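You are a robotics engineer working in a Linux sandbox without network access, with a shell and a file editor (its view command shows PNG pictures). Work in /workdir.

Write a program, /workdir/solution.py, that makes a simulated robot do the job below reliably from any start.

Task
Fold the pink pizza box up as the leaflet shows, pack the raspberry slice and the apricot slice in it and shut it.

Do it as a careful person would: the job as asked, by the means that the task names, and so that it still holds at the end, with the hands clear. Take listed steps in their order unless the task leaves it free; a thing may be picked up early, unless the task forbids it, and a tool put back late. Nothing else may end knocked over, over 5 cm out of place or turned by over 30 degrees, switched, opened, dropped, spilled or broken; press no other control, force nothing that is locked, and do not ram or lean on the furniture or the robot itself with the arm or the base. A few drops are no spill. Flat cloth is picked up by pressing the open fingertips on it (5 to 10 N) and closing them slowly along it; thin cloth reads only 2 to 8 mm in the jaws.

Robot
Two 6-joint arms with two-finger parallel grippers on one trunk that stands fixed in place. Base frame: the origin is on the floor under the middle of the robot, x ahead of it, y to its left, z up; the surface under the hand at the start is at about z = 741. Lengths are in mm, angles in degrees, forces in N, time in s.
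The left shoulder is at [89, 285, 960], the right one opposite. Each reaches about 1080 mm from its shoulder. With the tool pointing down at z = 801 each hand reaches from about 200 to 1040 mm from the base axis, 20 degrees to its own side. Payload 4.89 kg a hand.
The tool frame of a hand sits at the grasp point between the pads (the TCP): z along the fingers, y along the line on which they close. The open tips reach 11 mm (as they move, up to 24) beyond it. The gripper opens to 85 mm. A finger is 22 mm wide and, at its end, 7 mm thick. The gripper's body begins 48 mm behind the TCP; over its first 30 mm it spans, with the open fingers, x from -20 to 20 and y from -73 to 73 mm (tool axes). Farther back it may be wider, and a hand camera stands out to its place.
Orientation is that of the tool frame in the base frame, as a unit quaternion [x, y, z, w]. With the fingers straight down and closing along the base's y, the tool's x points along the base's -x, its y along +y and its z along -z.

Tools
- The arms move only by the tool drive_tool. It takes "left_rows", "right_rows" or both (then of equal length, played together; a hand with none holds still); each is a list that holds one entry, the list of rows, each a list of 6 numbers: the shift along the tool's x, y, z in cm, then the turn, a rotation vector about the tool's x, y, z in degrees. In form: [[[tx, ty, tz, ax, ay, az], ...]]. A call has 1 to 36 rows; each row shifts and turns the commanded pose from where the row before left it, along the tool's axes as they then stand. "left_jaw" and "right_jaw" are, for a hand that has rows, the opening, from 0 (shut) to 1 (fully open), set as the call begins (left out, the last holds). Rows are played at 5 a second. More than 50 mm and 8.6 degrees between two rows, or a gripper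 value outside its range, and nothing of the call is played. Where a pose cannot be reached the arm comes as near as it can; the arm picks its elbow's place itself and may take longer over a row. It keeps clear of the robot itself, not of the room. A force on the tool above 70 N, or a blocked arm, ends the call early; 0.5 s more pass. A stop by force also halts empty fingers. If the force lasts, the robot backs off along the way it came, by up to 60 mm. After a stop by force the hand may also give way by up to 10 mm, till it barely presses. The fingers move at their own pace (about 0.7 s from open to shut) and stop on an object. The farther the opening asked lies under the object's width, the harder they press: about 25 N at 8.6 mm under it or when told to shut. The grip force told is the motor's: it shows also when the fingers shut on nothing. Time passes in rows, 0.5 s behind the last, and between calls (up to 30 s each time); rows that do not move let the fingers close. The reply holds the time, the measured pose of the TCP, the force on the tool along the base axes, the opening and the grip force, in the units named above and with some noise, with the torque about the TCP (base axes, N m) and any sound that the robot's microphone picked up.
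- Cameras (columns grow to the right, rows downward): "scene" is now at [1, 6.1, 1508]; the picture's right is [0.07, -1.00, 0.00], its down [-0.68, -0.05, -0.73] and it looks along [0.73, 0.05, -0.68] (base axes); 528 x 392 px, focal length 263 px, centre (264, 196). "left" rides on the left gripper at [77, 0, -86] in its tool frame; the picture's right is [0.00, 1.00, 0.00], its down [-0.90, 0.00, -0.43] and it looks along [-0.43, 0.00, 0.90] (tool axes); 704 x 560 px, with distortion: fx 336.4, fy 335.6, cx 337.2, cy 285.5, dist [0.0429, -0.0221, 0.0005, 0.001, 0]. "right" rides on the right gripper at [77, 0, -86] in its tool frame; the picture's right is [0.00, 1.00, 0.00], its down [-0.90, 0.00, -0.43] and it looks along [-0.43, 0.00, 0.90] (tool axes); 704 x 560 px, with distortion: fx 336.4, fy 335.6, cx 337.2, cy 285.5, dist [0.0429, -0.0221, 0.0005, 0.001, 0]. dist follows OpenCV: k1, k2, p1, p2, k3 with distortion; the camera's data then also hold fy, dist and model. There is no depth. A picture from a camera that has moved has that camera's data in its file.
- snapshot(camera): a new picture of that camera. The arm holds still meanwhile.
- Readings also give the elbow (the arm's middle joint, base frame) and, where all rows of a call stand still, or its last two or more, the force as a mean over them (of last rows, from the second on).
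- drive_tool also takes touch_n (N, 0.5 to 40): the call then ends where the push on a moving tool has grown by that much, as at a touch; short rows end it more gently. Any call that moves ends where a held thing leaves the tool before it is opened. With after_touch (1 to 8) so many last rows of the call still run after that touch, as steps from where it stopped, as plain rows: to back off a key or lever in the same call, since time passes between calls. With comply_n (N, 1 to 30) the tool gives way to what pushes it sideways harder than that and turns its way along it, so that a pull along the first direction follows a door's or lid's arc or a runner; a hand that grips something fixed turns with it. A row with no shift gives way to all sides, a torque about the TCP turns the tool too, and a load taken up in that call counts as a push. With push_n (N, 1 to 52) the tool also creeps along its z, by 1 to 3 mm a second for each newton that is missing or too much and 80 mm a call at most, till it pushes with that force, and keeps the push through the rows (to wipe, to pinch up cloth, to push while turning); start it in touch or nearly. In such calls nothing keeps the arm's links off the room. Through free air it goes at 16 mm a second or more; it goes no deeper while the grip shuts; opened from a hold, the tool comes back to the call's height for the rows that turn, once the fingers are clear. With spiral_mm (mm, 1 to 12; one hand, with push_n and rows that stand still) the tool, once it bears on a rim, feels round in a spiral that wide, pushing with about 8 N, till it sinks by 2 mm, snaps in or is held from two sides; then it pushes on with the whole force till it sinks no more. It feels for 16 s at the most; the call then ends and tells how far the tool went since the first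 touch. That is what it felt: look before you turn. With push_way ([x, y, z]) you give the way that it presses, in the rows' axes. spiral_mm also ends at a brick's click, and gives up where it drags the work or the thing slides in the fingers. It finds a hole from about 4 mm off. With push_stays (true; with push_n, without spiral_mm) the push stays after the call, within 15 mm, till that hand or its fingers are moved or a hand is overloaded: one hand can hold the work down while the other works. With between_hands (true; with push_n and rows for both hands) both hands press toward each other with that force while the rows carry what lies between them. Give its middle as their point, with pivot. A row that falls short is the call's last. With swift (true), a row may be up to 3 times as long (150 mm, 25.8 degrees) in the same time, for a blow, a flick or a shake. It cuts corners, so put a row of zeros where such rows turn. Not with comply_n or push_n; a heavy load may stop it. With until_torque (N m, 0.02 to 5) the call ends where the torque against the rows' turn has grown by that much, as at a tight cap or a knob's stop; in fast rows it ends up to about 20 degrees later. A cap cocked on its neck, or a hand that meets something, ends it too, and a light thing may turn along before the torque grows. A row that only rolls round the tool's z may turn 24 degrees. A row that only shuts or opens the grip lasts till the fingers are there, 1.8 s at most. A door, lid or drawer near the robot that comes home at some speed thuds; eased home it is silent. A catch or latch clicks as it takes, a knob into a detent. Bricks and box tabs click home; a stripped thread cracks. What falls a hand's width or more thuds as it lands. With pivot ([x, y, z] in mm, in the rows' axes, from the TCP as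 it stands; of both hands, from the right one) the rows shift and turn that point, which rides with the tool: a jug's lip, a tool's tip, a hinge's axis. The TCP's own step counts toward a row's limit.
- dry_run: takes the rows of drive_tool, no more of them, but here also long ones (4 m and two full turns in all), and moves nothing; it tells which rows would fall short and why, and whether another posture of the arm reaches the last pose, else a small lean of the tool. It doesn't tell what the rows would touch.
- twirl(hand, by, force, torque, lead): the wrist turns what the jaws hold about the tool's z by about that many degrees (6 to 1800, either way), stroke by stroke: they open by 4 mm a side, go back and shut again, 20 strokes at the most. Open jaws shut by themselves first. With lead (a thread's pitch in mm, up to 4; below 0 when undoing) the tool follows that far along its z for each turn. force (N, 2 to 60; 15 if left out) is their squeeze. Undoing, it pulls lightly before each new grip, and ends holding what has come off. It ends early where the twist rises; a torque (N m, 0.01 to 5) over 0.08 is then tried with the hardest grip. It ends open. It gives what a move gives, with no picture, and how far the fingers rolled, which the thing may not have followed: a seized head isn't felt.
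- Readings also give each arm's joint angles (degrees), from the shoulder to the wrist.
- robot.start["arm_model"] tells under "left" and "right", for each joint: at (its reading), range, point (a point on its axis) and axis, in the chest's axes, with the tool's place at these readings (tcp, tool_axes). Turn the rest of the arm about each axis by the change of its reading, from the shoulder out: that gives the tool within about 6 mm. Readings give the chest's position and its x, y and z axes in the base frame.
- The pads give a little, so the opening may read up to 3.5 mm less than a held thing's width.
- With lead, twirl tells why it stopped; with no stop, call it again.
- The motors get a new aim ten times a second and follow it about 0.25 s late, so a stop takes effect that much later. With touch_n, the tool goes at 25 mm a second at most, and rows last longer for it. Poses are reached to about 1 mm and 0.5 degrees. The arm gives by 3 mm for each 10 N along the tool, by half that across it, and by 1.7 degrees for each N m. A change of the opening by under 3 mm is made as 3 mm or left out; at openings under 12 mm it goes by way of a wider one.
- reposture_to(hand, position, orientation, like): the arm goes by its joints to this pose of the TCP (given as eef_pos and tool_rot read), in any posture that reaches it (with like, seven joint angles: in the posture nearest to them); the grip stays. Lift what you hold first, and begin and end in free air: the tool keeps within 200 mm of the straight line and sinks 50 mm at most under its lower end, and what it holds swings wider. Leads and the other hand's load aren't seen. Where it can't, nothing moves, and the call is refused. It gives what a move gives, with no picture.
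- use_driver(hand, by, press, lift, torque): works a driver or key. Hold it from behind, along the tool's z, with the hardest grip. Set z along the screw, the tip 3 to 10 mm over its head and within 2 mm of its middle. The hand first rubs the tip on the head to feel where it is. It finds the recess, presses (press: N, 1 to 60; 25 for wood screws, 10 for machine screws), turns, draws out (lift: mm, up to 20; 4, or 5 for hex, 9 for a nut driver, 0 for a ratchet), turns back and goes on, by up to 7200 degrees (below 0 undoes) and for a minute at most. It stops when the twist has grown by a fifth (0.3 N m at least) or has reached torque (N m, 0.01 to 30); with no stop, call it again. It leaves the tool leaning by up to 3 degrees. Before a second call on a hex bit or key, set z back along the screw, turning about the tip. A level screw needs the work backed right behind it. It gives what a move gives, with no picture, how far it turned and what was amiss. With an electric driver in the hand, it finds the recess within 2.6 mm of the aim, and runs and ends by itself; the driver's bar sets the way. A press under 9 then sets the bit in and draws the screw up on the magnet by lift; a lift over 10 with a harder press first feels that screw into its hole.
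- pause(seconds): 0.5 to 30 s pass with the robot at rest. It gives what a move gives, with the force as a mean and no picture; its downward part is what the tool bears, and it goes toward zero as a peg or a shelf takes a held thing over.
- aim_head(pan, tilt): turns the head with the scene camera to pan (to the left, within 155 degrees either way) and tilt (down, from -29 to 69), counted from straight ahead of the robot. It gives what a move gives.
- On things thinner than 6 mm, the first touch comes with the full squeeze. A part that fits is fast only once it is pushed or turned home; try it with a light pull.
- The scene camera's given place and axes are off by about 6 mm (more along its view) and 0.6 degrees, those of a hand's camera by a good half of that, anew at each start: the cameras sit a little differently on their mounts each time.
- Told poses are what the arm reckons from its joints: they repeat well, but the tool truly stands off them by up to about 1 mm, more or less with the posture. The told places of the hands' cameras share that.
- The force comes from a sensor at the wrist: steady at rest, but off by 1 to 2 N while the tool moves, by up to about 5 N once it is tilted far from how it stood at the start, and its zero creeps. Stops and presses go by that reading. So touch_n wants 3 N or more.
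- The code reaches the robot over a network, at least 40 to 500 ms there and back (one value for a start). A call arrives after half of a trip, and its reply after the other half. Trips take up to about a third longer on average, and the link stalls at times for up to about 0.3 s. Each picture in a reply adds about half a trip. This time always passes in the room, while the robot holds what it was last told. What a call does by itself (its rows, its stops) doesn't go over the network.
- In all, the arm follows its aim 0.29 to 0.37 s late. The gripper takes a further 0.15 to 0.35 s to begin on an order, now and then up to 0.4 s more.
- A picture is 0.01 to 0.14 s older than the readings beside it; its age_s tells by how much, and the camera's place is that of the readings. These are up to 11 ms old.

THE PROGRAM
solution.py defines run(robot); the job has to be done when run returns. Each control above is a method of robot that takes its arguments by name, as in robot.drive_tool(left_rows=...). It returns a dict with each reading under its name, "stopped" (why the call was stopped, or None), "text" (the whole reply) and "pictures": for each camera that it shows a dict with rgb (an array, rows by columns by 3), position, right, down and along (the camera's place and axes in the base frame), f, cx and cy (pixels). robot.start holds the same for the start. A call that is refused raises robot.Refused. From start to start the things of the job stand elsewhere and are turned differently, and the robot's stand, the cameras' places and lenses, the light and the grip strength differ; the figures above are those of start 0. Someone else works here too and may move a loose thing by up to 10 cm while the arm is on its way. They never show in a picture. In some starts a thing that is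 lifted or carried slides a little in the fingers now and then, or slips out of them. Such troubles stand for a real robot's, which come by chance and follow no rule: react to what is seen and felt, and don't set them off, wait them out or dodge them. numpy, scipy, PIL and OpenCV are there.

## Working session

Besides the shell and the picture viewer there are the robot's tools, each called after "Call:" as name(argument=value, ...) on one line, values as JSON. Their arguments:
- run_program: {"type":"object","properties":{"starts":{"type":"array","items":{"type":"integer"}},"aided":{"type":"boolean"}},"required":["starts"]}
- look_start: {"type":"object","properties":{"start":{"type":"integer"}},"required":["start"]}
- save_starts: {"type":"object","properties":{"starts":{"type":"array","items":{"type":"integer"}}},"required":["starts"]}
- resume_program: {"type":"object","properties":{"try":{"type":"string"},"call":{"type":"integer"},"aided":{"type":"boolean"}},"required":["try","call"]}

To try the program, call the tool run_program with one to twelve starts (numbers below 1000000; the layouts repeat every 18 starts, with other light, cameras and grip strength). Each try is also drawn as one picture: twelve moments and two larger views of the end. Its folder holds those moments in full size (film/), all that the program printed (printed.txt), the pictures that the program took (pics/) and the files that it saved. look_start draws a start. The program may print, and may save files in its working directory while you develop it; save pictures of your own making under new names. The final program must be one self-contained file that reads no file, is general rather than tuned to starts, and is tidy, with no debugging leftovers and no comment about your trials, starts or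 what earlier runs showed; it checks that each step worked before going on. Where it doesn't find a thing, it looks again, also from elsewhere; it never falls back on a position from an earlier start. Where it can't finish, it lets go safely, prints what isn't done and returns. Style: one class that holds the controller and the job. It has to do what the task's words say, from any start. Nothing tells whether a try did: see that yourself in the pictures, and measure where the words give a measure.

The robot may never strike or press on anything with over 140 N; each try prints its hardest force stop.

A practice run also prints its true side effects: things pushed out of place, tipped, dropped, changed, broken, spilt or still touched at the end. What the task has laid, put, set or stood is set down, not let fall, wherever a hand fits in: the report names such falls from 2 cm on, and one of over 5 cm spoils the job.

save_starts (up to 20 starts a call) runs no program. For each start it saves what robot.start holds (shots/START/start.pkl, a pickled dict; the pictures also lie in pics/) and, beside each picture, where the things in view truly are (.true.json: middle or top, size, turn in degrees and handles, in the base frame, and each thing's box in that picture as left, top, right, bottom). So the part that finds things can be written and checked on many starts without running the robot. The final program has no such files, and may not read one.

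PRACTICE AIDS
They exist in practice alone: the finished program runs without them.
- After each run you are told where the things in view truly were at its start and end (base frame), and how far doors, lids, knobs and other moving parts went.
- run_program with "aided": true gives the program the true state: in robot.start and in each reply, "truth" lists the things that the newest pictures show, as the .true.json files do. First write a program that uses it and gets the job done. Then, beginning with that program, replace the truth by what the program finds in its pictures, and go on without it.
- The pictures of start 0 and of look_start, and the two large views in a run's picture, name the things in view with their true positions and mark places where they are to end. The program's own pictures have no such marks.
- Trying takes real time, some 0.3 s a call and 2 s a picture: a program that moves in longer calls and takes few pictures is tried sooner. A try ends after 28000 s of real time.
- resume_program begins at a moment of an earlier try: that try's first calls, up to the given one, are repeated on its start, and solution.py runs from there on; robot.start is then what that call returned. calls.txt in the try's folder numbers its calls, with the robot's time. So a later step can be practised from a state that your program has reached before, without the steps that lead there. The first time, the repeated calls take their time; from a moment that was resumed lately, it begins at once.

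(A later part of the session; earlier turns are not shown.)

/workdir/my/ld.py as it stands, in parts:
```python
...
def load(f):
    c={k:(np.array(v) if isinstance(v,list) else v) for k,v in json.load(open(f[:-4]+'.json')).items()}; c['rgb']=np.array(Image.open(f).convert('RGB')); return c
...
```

Call:
save_starts(starts=[1038,1039,1040,1041,1042,1043,1044,1045,1046,1047,1048,1049,1050,1051,1052,1053,1054,1055,1056,1057])

```text
shots/1038: start.pkl, pics/000_scene.true.json, pics/000_right.true.json, pics/000_left.true.json
shots/1039: start.pkl, pics/000_scene.true.json, pics/000_right.true.json, pics/000_left.true.json
shots/1040: start.pkl, pics/000_scene.true.json, pics/000_right.true.json, pics/000_left.true.json
shots/1041: start.pkl, pics/000_scene.true.json, pics/000_right.true.json, pics/000_left.true.json
shots/1042: start.pkl, pics/000_scene.true.json, pics/000_right.true.json, pics/000_left.true.json
shots/1043: start.pkl, pics/000_scene.true.json, pics/000_right.true.json, pics/000_left.true.json
shots/1044: start.pkl, pics/000_scene.true.json, pics/000_right.true.json, pics/000_left.true.json
shots/1045: start.pkl, pics/000_scene.true.json, pics/000_right.true.json, pics/000_left.true.json
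shots/1046: start.pkl, pics/000_scene.true.json, pics/000_right.true.json, pics/000_left.true.json
shots/1047: start.pkl, pics/000_scene.true.json, pics/000_right.true.json, pics/000_left.true.json
shots/1048: start.pkl, pics/000_scene.true.json, pics/000_right.true.json, pics/000_left.true.json
shots/1049: start.pkl, pics/000_scene.true.json, pics/000_right.true.json, pics/000_left.true.json
shots/1050: start.pkl, pics/000_scene.true.json, pics/000_right.true.json, pics/000_left.true.json
shots/1051: start.pkl, pics/000_scene.true.json, pics/000_right.true.json, pics/000_left.true.json
shots/1052: start.pkl, pics/000_scene.true.json, pics/000_right.true.json, pics/000_left.true.json
shots/1053: start.pkl, pics/000_scene.true.json, pics/000_right.true.json, pics/000_left.true.json
shots/1054: start.pkl, pics/000_scene.true.json, pics/000_right.true.json, pics/000_left.true.json
shots/1055: start.pkl, pics/000_scene.true.json, pics/000_right.true.json, pics/000_left.true.json
shots/1056: start.pkl, pics/000_scene.true.json, pics/000_right.true.json, pics/000_left.true.json
shots/1057: start.pkl, pics/000_scene.true.json, pics/000_right.true.json, pics/000_left.true.json
```

```bash
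cd /workdir/my; cat > sv.py <<'E'
import sys,pickle,json,glob
import numpy as np
def tr(n):
    t=json.load(open(f'/workdir/shots/{n}/pics/000_scene.true.json')); t=t if isinstance(t,list) else next(v for v in t.values() if isinstance(v,list))
    return {x['name']:x for x in t}
if __name__=='__main__':
    N=sorted(int(f.split('/')[-1]) for f in glob.glob('/workdir/shots/*')); print(len(N))
    for n in N:
        a,b=tr(n),tr(n%18); k=[k for k in a if k in b and 'centre' in a[k]]
        if not k: print(n,'?'); continue
        d=np.subtract(a[k[0]]['centre'],b[k[0]]['centre']); s=pickle.load(open(f'/workdir/shots/{n}/start.pkl','rb'))
        if abs(d[:2]).max()>4: print(n,n%18,d,s['left_eef_pos'],s['right_eef_pos'],a[k[0]]['centre'])
E
python3 sv.py
```

```text
78
117 9 [100.  -1. -17.] [547.8, 117.7, 1039.2] [714.7, -313.6, 962.1] [898.0, 26.0, 731.0]
1017 9 [100.  -1.  -7.] [667.9, 200.9, 989.3] [645.8, -396.9, 1081.9] [898.0, 26.0, 741.0]
```

```bash
cd /workdir && ls && wc -l src/*.py && cat src/a_head.py
```

```text
my
pics
runs
shots
solution.py
src
src_036
src_041
src_046
start0
  362 src/a_head.py
  211 src/b_ctrl.py
  423 src/c_job.py
  224 src/d_pack.py
   50 src/dev.py
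 1270 total
"""Fold the pink pizza box, pack both slices in it and shut it.

Poses are given in the box frame: its origin lies on the table under the middle of the box's
floor, y points from the front wall to the lid and x from the near side to the far one. A
waypoint is a pair of the place between the fingertips and the attitude of the tool.
"""
import re

import cv2
import numpy as np
from scipy import ndimage
from scipy.optimize import least_squares
from scipy.spatial.transform import Rotation

CARD = 2.8
HALF = CARD / 2
FINGER = 11.0  # half the width of a finger
OPEN = 85.0
SLICE = np.array([110.0, 34.0, 17.0])
CARRY = 60.0  # height of a carried slice's middle
UP = np.array([0.0, 0.0, 1.0])
OTHER = {"left": "right", "right": "left"}
SIDES = ("near side", "far side")
# Stations of the fingertips from which a hand's camera sees the box.
OVER_FRONT, OVER_FLOOR, OVER_BACK, OVER_LID = (20, -90, 170), (35, 55, 200), (-10, 130, 250), (35, 230, 200)
MOUNT_SPREAD = np.array([0.5, 0.5, 0.5, 4, 4, 6])  # of a camera on its mount: degrees, mm


def cos(angle):
    return np.cos(np.radians(angle))


def sin(angle):
    return np.sin(np.radians(angle))


def unit(vector):
    return np.asarray(vector, float) / np.linalg.norm(vector, axis=-1, keepdims=True)


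def turn(x=0.0, y=0.0, z=0.0):
    """Matrix of a rotation vector given in degrees."""
    return Rotation.from_rotvec([x, y, z], degrees=True).as_matrix()


def tool(yaw=0.0, lean=0.0, toward=0.0):
    """Fingers down, closing along y, then turned by yaw, with the wrist leaning to a bearing."""
    return turn(-lean * sin(toward), lean * cos(toward)) @ turn(z=yaw) @ np.diag([-1.0, 1, -1])


def tip_length(opening):
    """How far the fingertips reach beyond the TCP; they swing on a linkage."""
    return np.sqrt(57.5 ** 2 - (opening / 2 - 5.7) ** 2) - 33.7


def dip(attitude):
    """How far the lowest corner of the shut fingertips lies under their middle."""
    return FINGER * abs(attitude[2, 0]) + 7 * abs(attitude[2, 1])


def difference(start, end):
    """The shift in mm and the turn in degrees that lead from one pose to another, in the first's axes."""
    return (end[0] - start[0]) @ start[1], Rotation.from_matrix(start[1].T @ end[1]).as_rotvec(degrees=True)


def subdivide(poses, step):
    """The poses after the first, with so many between them that none lies over step mm from the last."""
    dense = []
    for start, end in zip(poses, poses[1:]):
        shift, swing = difference(start, end)
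        count = int(max(np.linalg.norm(shift) / step, np.linalg.norm(swing) / 8)) + 1
        dense += [(start[0] + start[1] @ shift * part, start[1] @ turn(*swing * part))
                  for part in np.linspace(0, 1, count + 1)[1:]]
    return dense


def blank_panels():
    """The flat blank: name -> (parent, point on the crease, way from the crease, outline)."""
    def whole(*half):
        return list(half) + [(-x, y) for x, y in reversed(half)]

    panels = {
        "floor": (None, (0, 0), (0, 1), whole((81.5, -69), (81.5, 69))),
        "front": ("floor", (0, -69), (0, -1), whole((83, -69), (83.5, -109))),
        "top": ("front", (0, -109), (0, -1), whole((79, -109), (79, -115))),
        "inner": ("top", (0, -115), (0, -1), whole(
            (79, -115), (76.5, -152.7), (62, -152.7), (61, -155.7), (29, -155.7), (28, -152.7))),
        "back": ("floor", (0, 69), (0, 1), whole((82, 69), (82, 108))),
        "lid": ("back", (0, 108), (0, 1), whole((78.2, 108), (78.2, 237))),
        "flap": ("lid", (0, 236.5), (0, 1), whole((72, 236.5), (62, 267.7))),
    }
    for side, sign in (("near", -1), ("far", 1)):
        wall = side + " side"
        for name, parent, crease, way, outline in (
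                ("side", "floor", (81.5, 25), (1, 0),
                 [(81.5, -66.5), (121, -66.5), (121, 66.5), (81.5, 66.5)]),
                ("back ear", wall, (102, 66), (0, 1),
                 [(119, 66), (119, 92.5), (109.2, 111.7), (85, 111.7), (85, 66)]),
                ("front ear", wall, (102, -66), (0, -1),
                 [(119, -66), (119, -97.5), (109.2, -116.7), (85, -116.7), (85, -66)]),
                ("wing", "lid", (77, 190), (1, 0),
                 [(77, 115), (86, 118), (97, 127), (108.5, 149), (108.5, 219), (77, 229)])):
            panels[f"{side} {name}"] = (parent, *(np.multiply(part, (sign, 1))
                                                  for part in (crease, way, outline)))
    return {name: (parent, np.array([*crease, HALF]), np.array([*way, 0.0]),
                   np.array([(*corner, HALF) for corner in outline]))
            for name, (parent, crease, way, outline) in panels.items()}


PANELS = blank_panels()


def folded(name, points, angles):
    """Where points of a panel of the flat blank lie once the creases stand at these angles."""
    while name != "floor":
        parent, crease, way, _ = PANELS[name]
        if angles[name]:
            points = (points - crease) @ turn(angles[name] * way[1], -angles[name] * way[0]).T + crease
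        name = parent
    return points


def on_lid(back, slope, distance):
    """A point on the middle line of the lid's outer face; both angles count from the table."""
    return np.array([0, 69 + 39 * cos(back) + distance * cos(slope) + HALF * sin(slope),
                     HALF + 39 * sin(back) + distance * sin(slope) - HALF * cos(slope)])


def along_outline(outline, spacing):
    """Evenly spaced points on a closed outline, and its direction at each."""
    points, directions = [], []
    for start, end in zip(outline, np.roll(outline, -1, axis=0)):
        count = int(np.linalg.norm(end - start) / spacing)
        points += [start + (end - start) * (i + 0.5) / count for i in range(count)]
        directions += [unit(end - start)] * count
    return np.array(points), np.array(directions)


def placed(points, pose):
    """Box-frame points in the base frame; a pose is x, y, z and yaw."""
    return np.asarray(points, float) @ turn(z=pose[3]).T + pose[:3]


def camera_pose(view, mount):
    """Place and axes of a picture's camera, corrected for how it sits on its mount."""
    axes = np.column_stack([view["right"], view["down"], view["along"]])
    return view["position"] + axes @ mount[3:], axes @ turn(*mount[:3])


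def project(view, mount, points):
    """Pixel columns and rows of base-frame points."""
    place, axes = camera_pose(view, mount)
    local = (points - place) @ axes
    x, y = (local[..., i] / np.maximum(local[..., 2], 1) for i in (0, 1))
    k1, k2, p1, p2, k3 = view.get("dist", np.zeros(5))
    r2 = np.minimum(x * x + y * y, 2.0)
    radial = 1 + r2 * (k1 + r2 * (k2 + r2 * k3))
    x, y = (x * radial + 2 * p1 * x * y + p2 * (r2 + 2 * x * x),
            y * radial + 2 * p2 * x * y + p1 * (r2 + 2 * y * y))
    return np.stack([view["f"] * x + view["cx"], view.get("fy", view["f"]) * y + view["cy"]], -1)


def sample(image, pixels):
    """Interpolated values of a one-channel picture; zero outside it."""
    return ndimage.map_coordinates(image, [pixels[..., 1], pixels[..., 0]], float, order=1)


def classify(view):
    """Add to a picture its colours, taken against the table's, and masks of card and table."""
    level = np.log(cv2.GaussianBlur(np.asarray(view["rgb"], np.float32), (0, 0), 0.8) + 4)
    red, blue, light = level[..., 0] - level[..., 1], level[..., 2] - level[..., 1], level[..., 1]
    table, shade = light > 0, -0.43
    for tolerance in (0.15, 0.08, 0.08):
        alike = (abs(blue - shade) < tolerance) & (abs(red - 0.19) < 0.14) & (light > 4.2)
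        if alike.any():
            table, shade = alike, np.median(blue[alike])
    red, blue, light = (channel - np.median(channel[table]) for channel in (red, blue, light))
    return dict(view, red=red, blue=blue, light=light,
                pink=(blue > 0.25) & (red > 0.02) & (light > -1.7),
                wood=(abs(blue) < 0.18) & (abs(red - 0.03) < 0.14) & (light > -0.9))


def silhouette(view, mount, pose, angles):
    """Points on the box's outline in a picture: panels, flat places and outward directions."""
    place, _ = camera_pose(view, mount)
    mask = np.zeros(view["pink"].shape, np.uint8)
    names, flats, points, normals = [], [], [], []
    for name, (_, _, _, outline) in PANELS.items():
        def world(flat):
            return placed(folded(name, flat, angles), pose)

        for depth in np.linspace(-HALF, HALF, 5):
            corners = np.clip(project(view, mount, world(outline + [0, 0, depth])), -3000, 3000)
            cv2.fillPoly(mask, [np.round(corners * 8).astype(np.int32)], 1, shift=3)
        middle, direction = along_outline(outline, 5)
        for flat in (middle - [0, 0, HALF], middle + [0, 0, HALF]):
            names += [name] * len(flat)
            flats.append(flat)
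            points.append(world(flat))
            normals.append(unit(np.cross(world(flat + direction) - points[-1], points[-1] - place)))
    flats, points, normals = (np.vstack(part) for part in (flats, points, normals))
    pixels = project(view, mount, points)
    across = unit(project(view, mount, points + normals) - pixels)
    ahead, behind = (sample(mask, pixels + side * across) for side in (1.8, -1.8))
    keep = (abs(ahead - behind) > 0.9) & ((pixels > 6) & (pixels < np.array(mask.shape[::-1]) - 7)).all(1)
    normals *= np.sign(behind - ahead)[:, None]
    return np.array(names)[keep], flats[keep], normals[keep] @ turn(z=pose[3])


def fold_all(names, flats, angles):
    points = np.empty_like(flats)
    for name in set(names):
        points[names == name] = folded(name, flats[names == name], angles)
    return points


def find_edges(view, mount, pose, angles, span):
    """Match the expected outline with the picture's borders of card and table, up to span mm off."""
    names, flats, normals = silhouette(view, mount, pose, angles)
    points = fold_all(names, flats, angles)
    pixels = project(view, mount, placed(points, pose))
    across = project(view, mount, placed(points + normals, pose)) - pixels
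    scale = np.linalg.norm(across, axis=1, keepdims=True)
    across /= scale
    offsets = np.linspace(-1, 1, 81) * (span * scale + 1.5)

    def profile(channel, shift):
        return sample(view[channel], pixels[:, None] + (offsets + shift)[..., None] * across[:, None])

    border = (profile("pink", -2 - CARD * scale) > 0.5) & (profile("wood", 3.5) > 0.5)
    drop = (profile("blue", -1.2) - profile("blue", 1.2)) * border
    rows = np.arange(len(pixels))
    best = np.argmax(drop * (1 - 0.3 * np.linspace(-1, 1, 81) ** 2), axis=1)
    near = abs(offsets - offsets[rows, best][:, None]) < 2
    weight = np.maximum(drop - 0.5 * drop[rows, best][:, None], 0) * near + 1e-9
    found = pixels + across * ((weight * offsets).sum(1) / weight.sum(1))[:, None]
    good = drop[rows, best] > 0.1
    in_sight = good | (np.maximum(profile("pink", 0), profile("wood", 0)).mean(1) > 0.7)
    return (names[good], flats[good], found[good], across[good]), in_sight.sum()


def fit_box(views, mount, pose, angles, loose=(), spread=(30, 30, 0.01, 10), mount_spread=1e-3,
            spans=(10, 5, 2, 1)):
    """Fit the box's pose, its loose creases and the camera's mount to outlines in pictures.

    Returns these three and the share of the outline in sight that was matched.
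    """
    prior = np.concatenate([pose, mount, [angles[name] for name in loose]])
    spread = np.concatenate([spread, np.broadcast_to(mount_spread, 6), np.full(len(loose), 10.0)])

    def unpack(scaled):
        values = prior + scaled * spread
        return values[4:10], values[:4], {**angles, **dict(zip(loose, values[10:]))}

    def misses(scaled):
        new_mount, new_pose, new_angles = unpack(scaled)
        parts = []
        for view, ((names, flats, found, across), _) in zip(views, matches):
            pixels = project(view, new_mount, placed(fold_all(names, flats, new_angles), new_pose))
            miss = ((pixels - found) * across).sum(1)
            parts.append(miss / (1 + miss * miss) ** 0.3)
        return np.concatenate(parts + [scaled])

    state = np.zeros(len(prior))
    for span in spans:
        matches = [find_edges(view, *unpack(state), span) for view in views]
        state = least_squares(misses, state, method="lm", xtol=1e-4, ftol=1e-4).x
    matched = sum(len(edges[0]) for edges, _ in matches)
    return (*unpack(state), matched / max(30, sum(count for _, count in matches)))


def search_box(view, mount, pose, angles, distance, yaws):
    """Rough pose of the box from a search all round a guess."""
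    steps = np.arange(-distance, distance + 1, 8.0)
    shifts = np.array([(x, y, 0) for x in steps for y in steps])
    best = (-1, pose)
    for yaw in yaws:
        trial = pose + [0, 0, 0, yaw]
        names, flats, normals = (part[::3] for part in silhouette(view, mount, trial, angles))
        points = fold_all(names, flats, angles)
        inner, outer = (project(view, mount, placed(points + side * normals, trial) + shifts[:, None])
                        for side in (-9, 9))
        score = (sample(view["pink"], inner) * sample(view["wood"], outer)).sum(1)
        if score.max() > best[0]:
            best = (score.max(), trial + [*shifts[score.argmax()], 0])
    return best[1]


def gauge_ear(view, mount, pose, angles, name):
    """The angle of an ear, from where the grey cut edge on its top shows against the card."""
    outline = PANELS[name][3]
    rim = np.vstack([np.linspace(*outline[:2], 12)[3:], np.linspace(*outline[1:3], 9)])

    def contrast(angle):
        lines = folded(name, np.array([rim - 3.5 * UP, rim, rim + 3.5 * UP]), {**angles, name: angle})
        before, on, behind = sample(view["red"], project(view, mount, placed(lines, pose)))
        return (np.minimum(before, behind) - on).mean()

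    return max(range(-60, 121, 2), key=contrast)


def lattice():
    """Points on the top of a slice, and whether each shows pastry rather than filling."""
    x, y = np.mgrid[-54:55:1.5, -16.5:17:1.5]
    from_cross = abs(x - 18.2 * np.clip(np.round(x / 18.2), -2, 2))
    depth = np.max([3.6 - abs(from_cross - 0.8 * abs(y)), abs(x) - 50.3, abs(y) - 13.3], axis=0)
    return (np.stack([x, 0.955 * y, np.full(x.shape, 7.3)], -1),
            np.clip(0.5 + depth / 2.5, 0, 1).astype(np.float32))


LATTICE_POINTS, LATTICE = lattice()


def pastry(view, blur):
    likeness = np.maximum(1 - np.hypot((view["red"] - 0.13) / 0.6, (view["blue"] + 0.23) / 0.8), 0)
    return cv2.GaussianBlur(likeness, (0, 0), blur)


def fit_slice(views, mount, middle, axes, width=SLICE[1]):
    """Fit a slice's lattice to pictures; gives its middle, its axes and the correlation reached."""
    def pose(values):
        return middle + axes @ values[:3], axes @ turn(*values[3:] * (4, 2, 2))

    def mismatch(values):
        place, turned = pose(values)
        points = place + LATTICE_POINTS * (1, width / SLICE[1], 1) @ turned.T
        seen = [sample(image, project(view, mount, points)).ravel() for image, view in zip(images, views)]
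        return np.concatenate([(part - part.mean()) / (part.std() + 1e-3) - wanted for part in seen])

    wanted = (LATTICE.ravel() - LATTICE.mean()) / LATTICE.std()
    state = np.zeros(6)
    for blur in (3.5, 1.0):
        images = [pastry(view, blur) for view in views]
        state = least_squares(mismatch, state + 0.01, x_scale=3.0, xtol=1e-4, ftol=1e-5, max_nfev=40).x
    return (*pose(state), 1 - np.mean(mismatch(state) ** 2) / 2)


def find_slices(view, mount, around, reach):
    """Middles and axes of the slices in a picture that lie within about reach mm of a place."""
    image = pastry(view, 1.0)
    x, y = np.mgrid[-reach - 54:reach + 54:1.5, -reach - 17:reach + 17:1.5]
    grid = np.stack([x, y, np.full(x.shape, 8.0)], -1)
    peaks = []
    for yaw in range(0, 180, 4):
        points = around + grid @ turn(z=yaw).T
        flat = cv2.remap(image, project(view, mount, points).astype(np.float32), None, cv2.INTER_LINEAR)
        score = cv2.matchTemplate(flat, LATTICE, cv2.TM_CCOEFF) / (LATTICE.var() * LATTICE.size)
        for row, column in np.argwhere((score > 0.15) & (score == ndimage.maximum_filter(score, 9))):
            peaks.append((score[row, column], points[row + 36, column + 11] - 8 * UP, turn(z=yaw)))
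    found = []

    def is_new(place):
        return not any((abs((place - middle) @ axes)[:2] < (80, 26)).all() for middle, axes in found)

    for _, place, axes in sorted(peaks, key=lambda peak: -peak[0])[:80]:
        if is_new(place):
            place, axes, match = fit_slice([view], mount, place, axes)
            if match > 0.62 and is_new(place):
                found.append((place, axes))
    return found
```

```bash
cd /workdir && cat src/b_ctrl.py
```

```text
class PizzaBoxPacker:
    """The controller of both arms, and the job."""

    def __init__(self, robot):
        self.robot = robot
        self.reading = robot.start
        self.aim = {hand: self.measured(hand) for hand in ("left", "right")}
        self.opening = {"left": OPEN, "right": OPEN}
        self.mount = {camera: np.zeros(6) for camera in ("left", "right", "scene")}
        self.box = np.array([0.0, 0.0, 741.0, 0.0])
        self.angles = dict.fromkeys(PANELS, 0.0)
        self.pins = {}

    # ----- Moving and feeling -----

    def measured(self, hand):
        return (np.array(self.reading[hand + "_eef_pos"], float),
                Rotation.from_quat(self.reading[hand + "_tool_rot"]).as_matrix())

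    def in_box_frame(self, place, axes):
        back = turn(z=-self.box[3])
        return back @ (place - self.box[:3]), back @ axes

    def shoulder(self, hand):
        place = np.add(self.robot.start["arm_model"][hand]["point"][0], self.robot.start["chest position"])
        return self.in_box_frame(place, np.eye(3))[0]

    def waypoint(self, hand):
        """Where a hand is now."""
        place, axes = self.measured(hand)
        return self.in_box_frame(place + axes[:, 2] * tip_length(self.width(hand)), axes)

    def width(self, hand):
        return self.reading[hand + "_grip_width"]

    def force(self, hand):
        return turn(z=-self.box[3]) @ self.reading[hand + "_force"]

    def holds(self, hand):
        return self.width(hand) > 1.2 and self.reading[hand + "_gripper_force"] > 0.35

    def move(self, hand, path, attitude=None, jaw=None, step=40, rest=0, carrying=False, **options):
        """Lead the fingertips along waypoints, or along points at one attitude.

        Rows are step mm long at most; rest rows stand still at the end. Gives False, and ends
        there, if a carrying hand loses its load.
        """
        if jaw is not None:
            self.opening[hand] = jaw
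            options[hand + "_jaw"] = float(jaw / OPEN)
        goals = [self.aim[hand]]
        for tip, axes in path if attitude is None else [(point, attitude) for point in path]:
            axes = turn(z=self.box[3]) @ axes
            goals.append((placed(tip, self.box) - axes[:, 2] * tip_length(self.opening[hand]), axes))
        ahead = subdivide(goals + goals[-1:] * rest, step)
        while ahead:
            poses = [self.aim[hand], *ahead[:36]]
            rows = [np.append(shift / 10, swing).tolist()
                    for shift, swing in map(difference, poses, poses[1:])]
            self.reading = self.robot.drive_tool(**{hand + "_rows": [rows]}, **options)
            why = "out of reach" if "out of reach" in self.reading["text"] else self.reading["stopped"]
            if not why:
                self.aim[hand], ahead = poses[-1], ahead[36:]
                continue
            self.aim = {name: self.measured(name) for name in self.aim}
            self.note("EVENT", hand, why[:60], carrying, self.holds(hand))
            if "left the tool" in why:  # also told of card that merely gives way between the fingers
                if carrying and not self.holds(hand):
                    return False
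            elif OTHER[hand] + " hand" in why and OTHER[hand] in self.pins:  # a jolt has ended its push
                self.press(OTHER[hand], *self.pins.pop(OTHER[hand]))
            else:
                raise RuntimeError(f"the {hand} arm was held up ({why})")
            played = int(re.search(r"\d+", why)[0])
            ahead = subdivide([self.aim[hand], *(ahead[played:] or ahead[-1:])], step)
        return True

    def hover(self, hand, path, attitude=None, **options):
        """Move to a place in free air, and count further steps from where the hand truly came."""
        done = self.move(hand, path, attitude, rest=1, **options)
        self.aim[hand] = self.measured(hand)
        return done

    def rise(self, hand, height, **options):
        tip, attitude = self.waypoint(hand)
        tip[2] = max(height, tip[2])
        return self.hover(hand, [tip], self.reachable(hand, tip, attitude), step=25, **options)

    def press(self, hand, point, attitude, force):
        """Bear down on a point and stay so; a little toward the robot, as a loaded arm creeps outward."""
        way = attitude.T @ unit([-0.17, 0, -1])
        self.move(hand, [point + 0.5 * UP], attitude, rest=3,
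                  push_n=force, push_way=way.tolist(), push_stays=True)

    def hold_down(self, hand, point, attitude, station, *loose, force=42, above=70):
        """Pin the box to the table with shut fingertips, watched by the other hand from a station."""
        over = np.array([*point[:2], above])
        attitude = self.slant(hand, (point, attitude), (over + 30 * UP, attitude)) @ attitude
        point = point + dip(attitude) * UP
        for _ in range(3):
            self.hover(hand, [over + 30 * UP, over], attitude, jaw=0)
            self.look(OTHER[hand], station, *loose)
            self.hover(hand, [over, point + 6 * UP], attitude)
            free = self.force(hand)
            self.press(hand, point, attitude, force)
            self.look(OTHER[hand], station, *loose)
            off = self.waypoint(hand)[0] - point
            self.note("hold", hand, off, self.force(hand) - free)
            if (self.force(hand) - free)[2] > force / 2 and (abs(off) < (15, 8, 5)).all():
                self.pins[hand] = point, attitude, force
                return
            self.let_go(hand, above)
        raise RuntimeError("the box could not be held down")

    def unpin(self, hand):
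        """Make a pressing hand ready to leave; the first 25 mm of its rise only take its push off."""
        self.pins.pop(hand, None)
        self.aim[hand] = self.measured(hand)

    def let_go(self, hand, height=70):
        self.unpin(hand)
        self.rise(hand, height + 25)

    def park(self, hand):
        """Take a hand up and to its own side, out of the head camera's sight of the table."""
        self.rise(hand, 150)
        place = np.array([430, 560 if hand == "left" else -480, self.box[2] + 260])
        self.hover(hand, [self.in_box_frame(place, tool())])

    def spare_reach(self, hand, tip, axes):
        """How much farther an arm could stretch at base-frame poses of its shut fingertips."""
        model = self.robot.start["arm_model"][hand]
        wrist = tip - 265 * axes[:, 2] - model["point"][0] - self.robot.start["chest position"]
        distance = np.maximum(np.hypot(wrist[..., 0], wrist[..., 1]), 134)
        bearing = (np.arctan2(wrist[..., 1], wrist[..., 0])
                   + np.arcsin(133 / distance) * (1 if hand == "left" else -1))
        pitch = np.arctan2(axes[0, 2] * np.cos(bearing) + axes[1, 2] * np.sin(bearing), -axes[2, 2])
        return 817 - np.hypot(np.sqrt(distance ** 2 - 133 ** 2) - 100 * np.cos(pitch),
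                              wrist[..., 2] - 100 * np.sin(pitch))

    def reaches(self, hand, tip, attitude):
        return self.spare_reach(hand, placed(tip, self.box), turn(z=self.box[3]) @ attitude) > 12

    def slant(self, hand, *waypoints):
        """The least lean toward the box's near side with which a hand reaches all these waypoints."""
        for angle in range(0, 41, 2):
            if all(self.reaches(hand, tip, turn(y=-angle) @ attitude) for tip, attitude in waypoints):
                return turn(y=-angle)
        raise RuntimeError(f"the box is out of the {hand} arm's reach")

    def reachable(self, hand, tip, attitude):
        """An attitude for free air, leaning toward the shoulder as far as the arm's length asks."""
        x, y, _ = unit((self.shoulder(hand) - tip) * (1, 1, 0))
        for angle in range(0, 61, 3):
            if self.reaches(hand, tip, turn(-angle * y, angle * x) @ attitude):
                return turn(-angle * y, angle * x) @ attitude
        raise RuntimeError(f"a place is out of the {hand} arm's reach")

    # ----- Finding the box -----

    def picture(self, camera):
        return classify(self.robot.snapshot(camera=camera)["pictures"][camera])

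    def picture_from(self, hand, tip, attitude):
        self.hover(hand, [tip], self.reachable(hand, tip, attitude))
        return self.picture(hand)

    def table_grid(self):
        """Base-frame points of the table's plane, 4 mm apart."""
        x, y = np.mgrid[200:1300:4, -900:1000:4]
        return np.stack([x, y, np.full(x.shape, self.box[2])], -1)

    def spot_blank(self, view):
        """Pose of the flat blank in a picture of the head camera, or None."""
        grid, mount = self.table_grid(), self.mount["scene"]
        pink = ndimage.binary_opening(sample(view["pink"], project(view, mount, grid)) > 0.5, iterations=2)
        labels, count = ndimage.label(pink)
        if not count:
            return None
        patch = grid[labels == np.bincount(labels[pink]).argmax()]
        long_way = np.linalg.eigh(np.cov(patch[:, :2].T))[1][:, 1]
        fits = []
        for way in (long_way, -long_way):
            guess = np.array([*(patch.mean(0) - [*(50 * way), 0]), np.degrees(np.arctan2(-way[0], way[1]))])
            guess = search_box(view, mount, guess, self.angles, 48, range(-9, 10, 3))
            fits.append(fit_box([view], mount, guess, self.angles))
        _, pose, _, share = max(fits, key=lambda fit: fit[3])
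        return pose if share > 0.7 else None

    def find_blank(self):
        """Find the blank with the head camera, looking about if need be."""
        for pan in (None, 0, 30, -30):
            if pan is not None:
                self.reading = self.robot.aim_head(pan=pan, tilt=45)
            view = self.picture("scene")
            pose = self.spot_blank(view)
            if pose is not None:
                self.box = pose
                return view
        raise RuntimeError("the flat box was not found")

    def calibrate(self, hand, stations, spread):
        """Learn how a hand's camera sits, and where the blank lies, from pictures at several stations."""
        views = [self.picture_from(hand, *station) for station in stations]
        mount, pose, _, share = fit_box(views, np.zeros(6), self.box, self.angles, (), spread,
                                        MOUNT_SPREAD, (25, 15, 10, 5, 2, 1))
        self.note("calibrate", hand, share, pose, mount)
        if share > 0.78:
            self.mount[hand], self.box = mount, pose
        return share > 0.78
```

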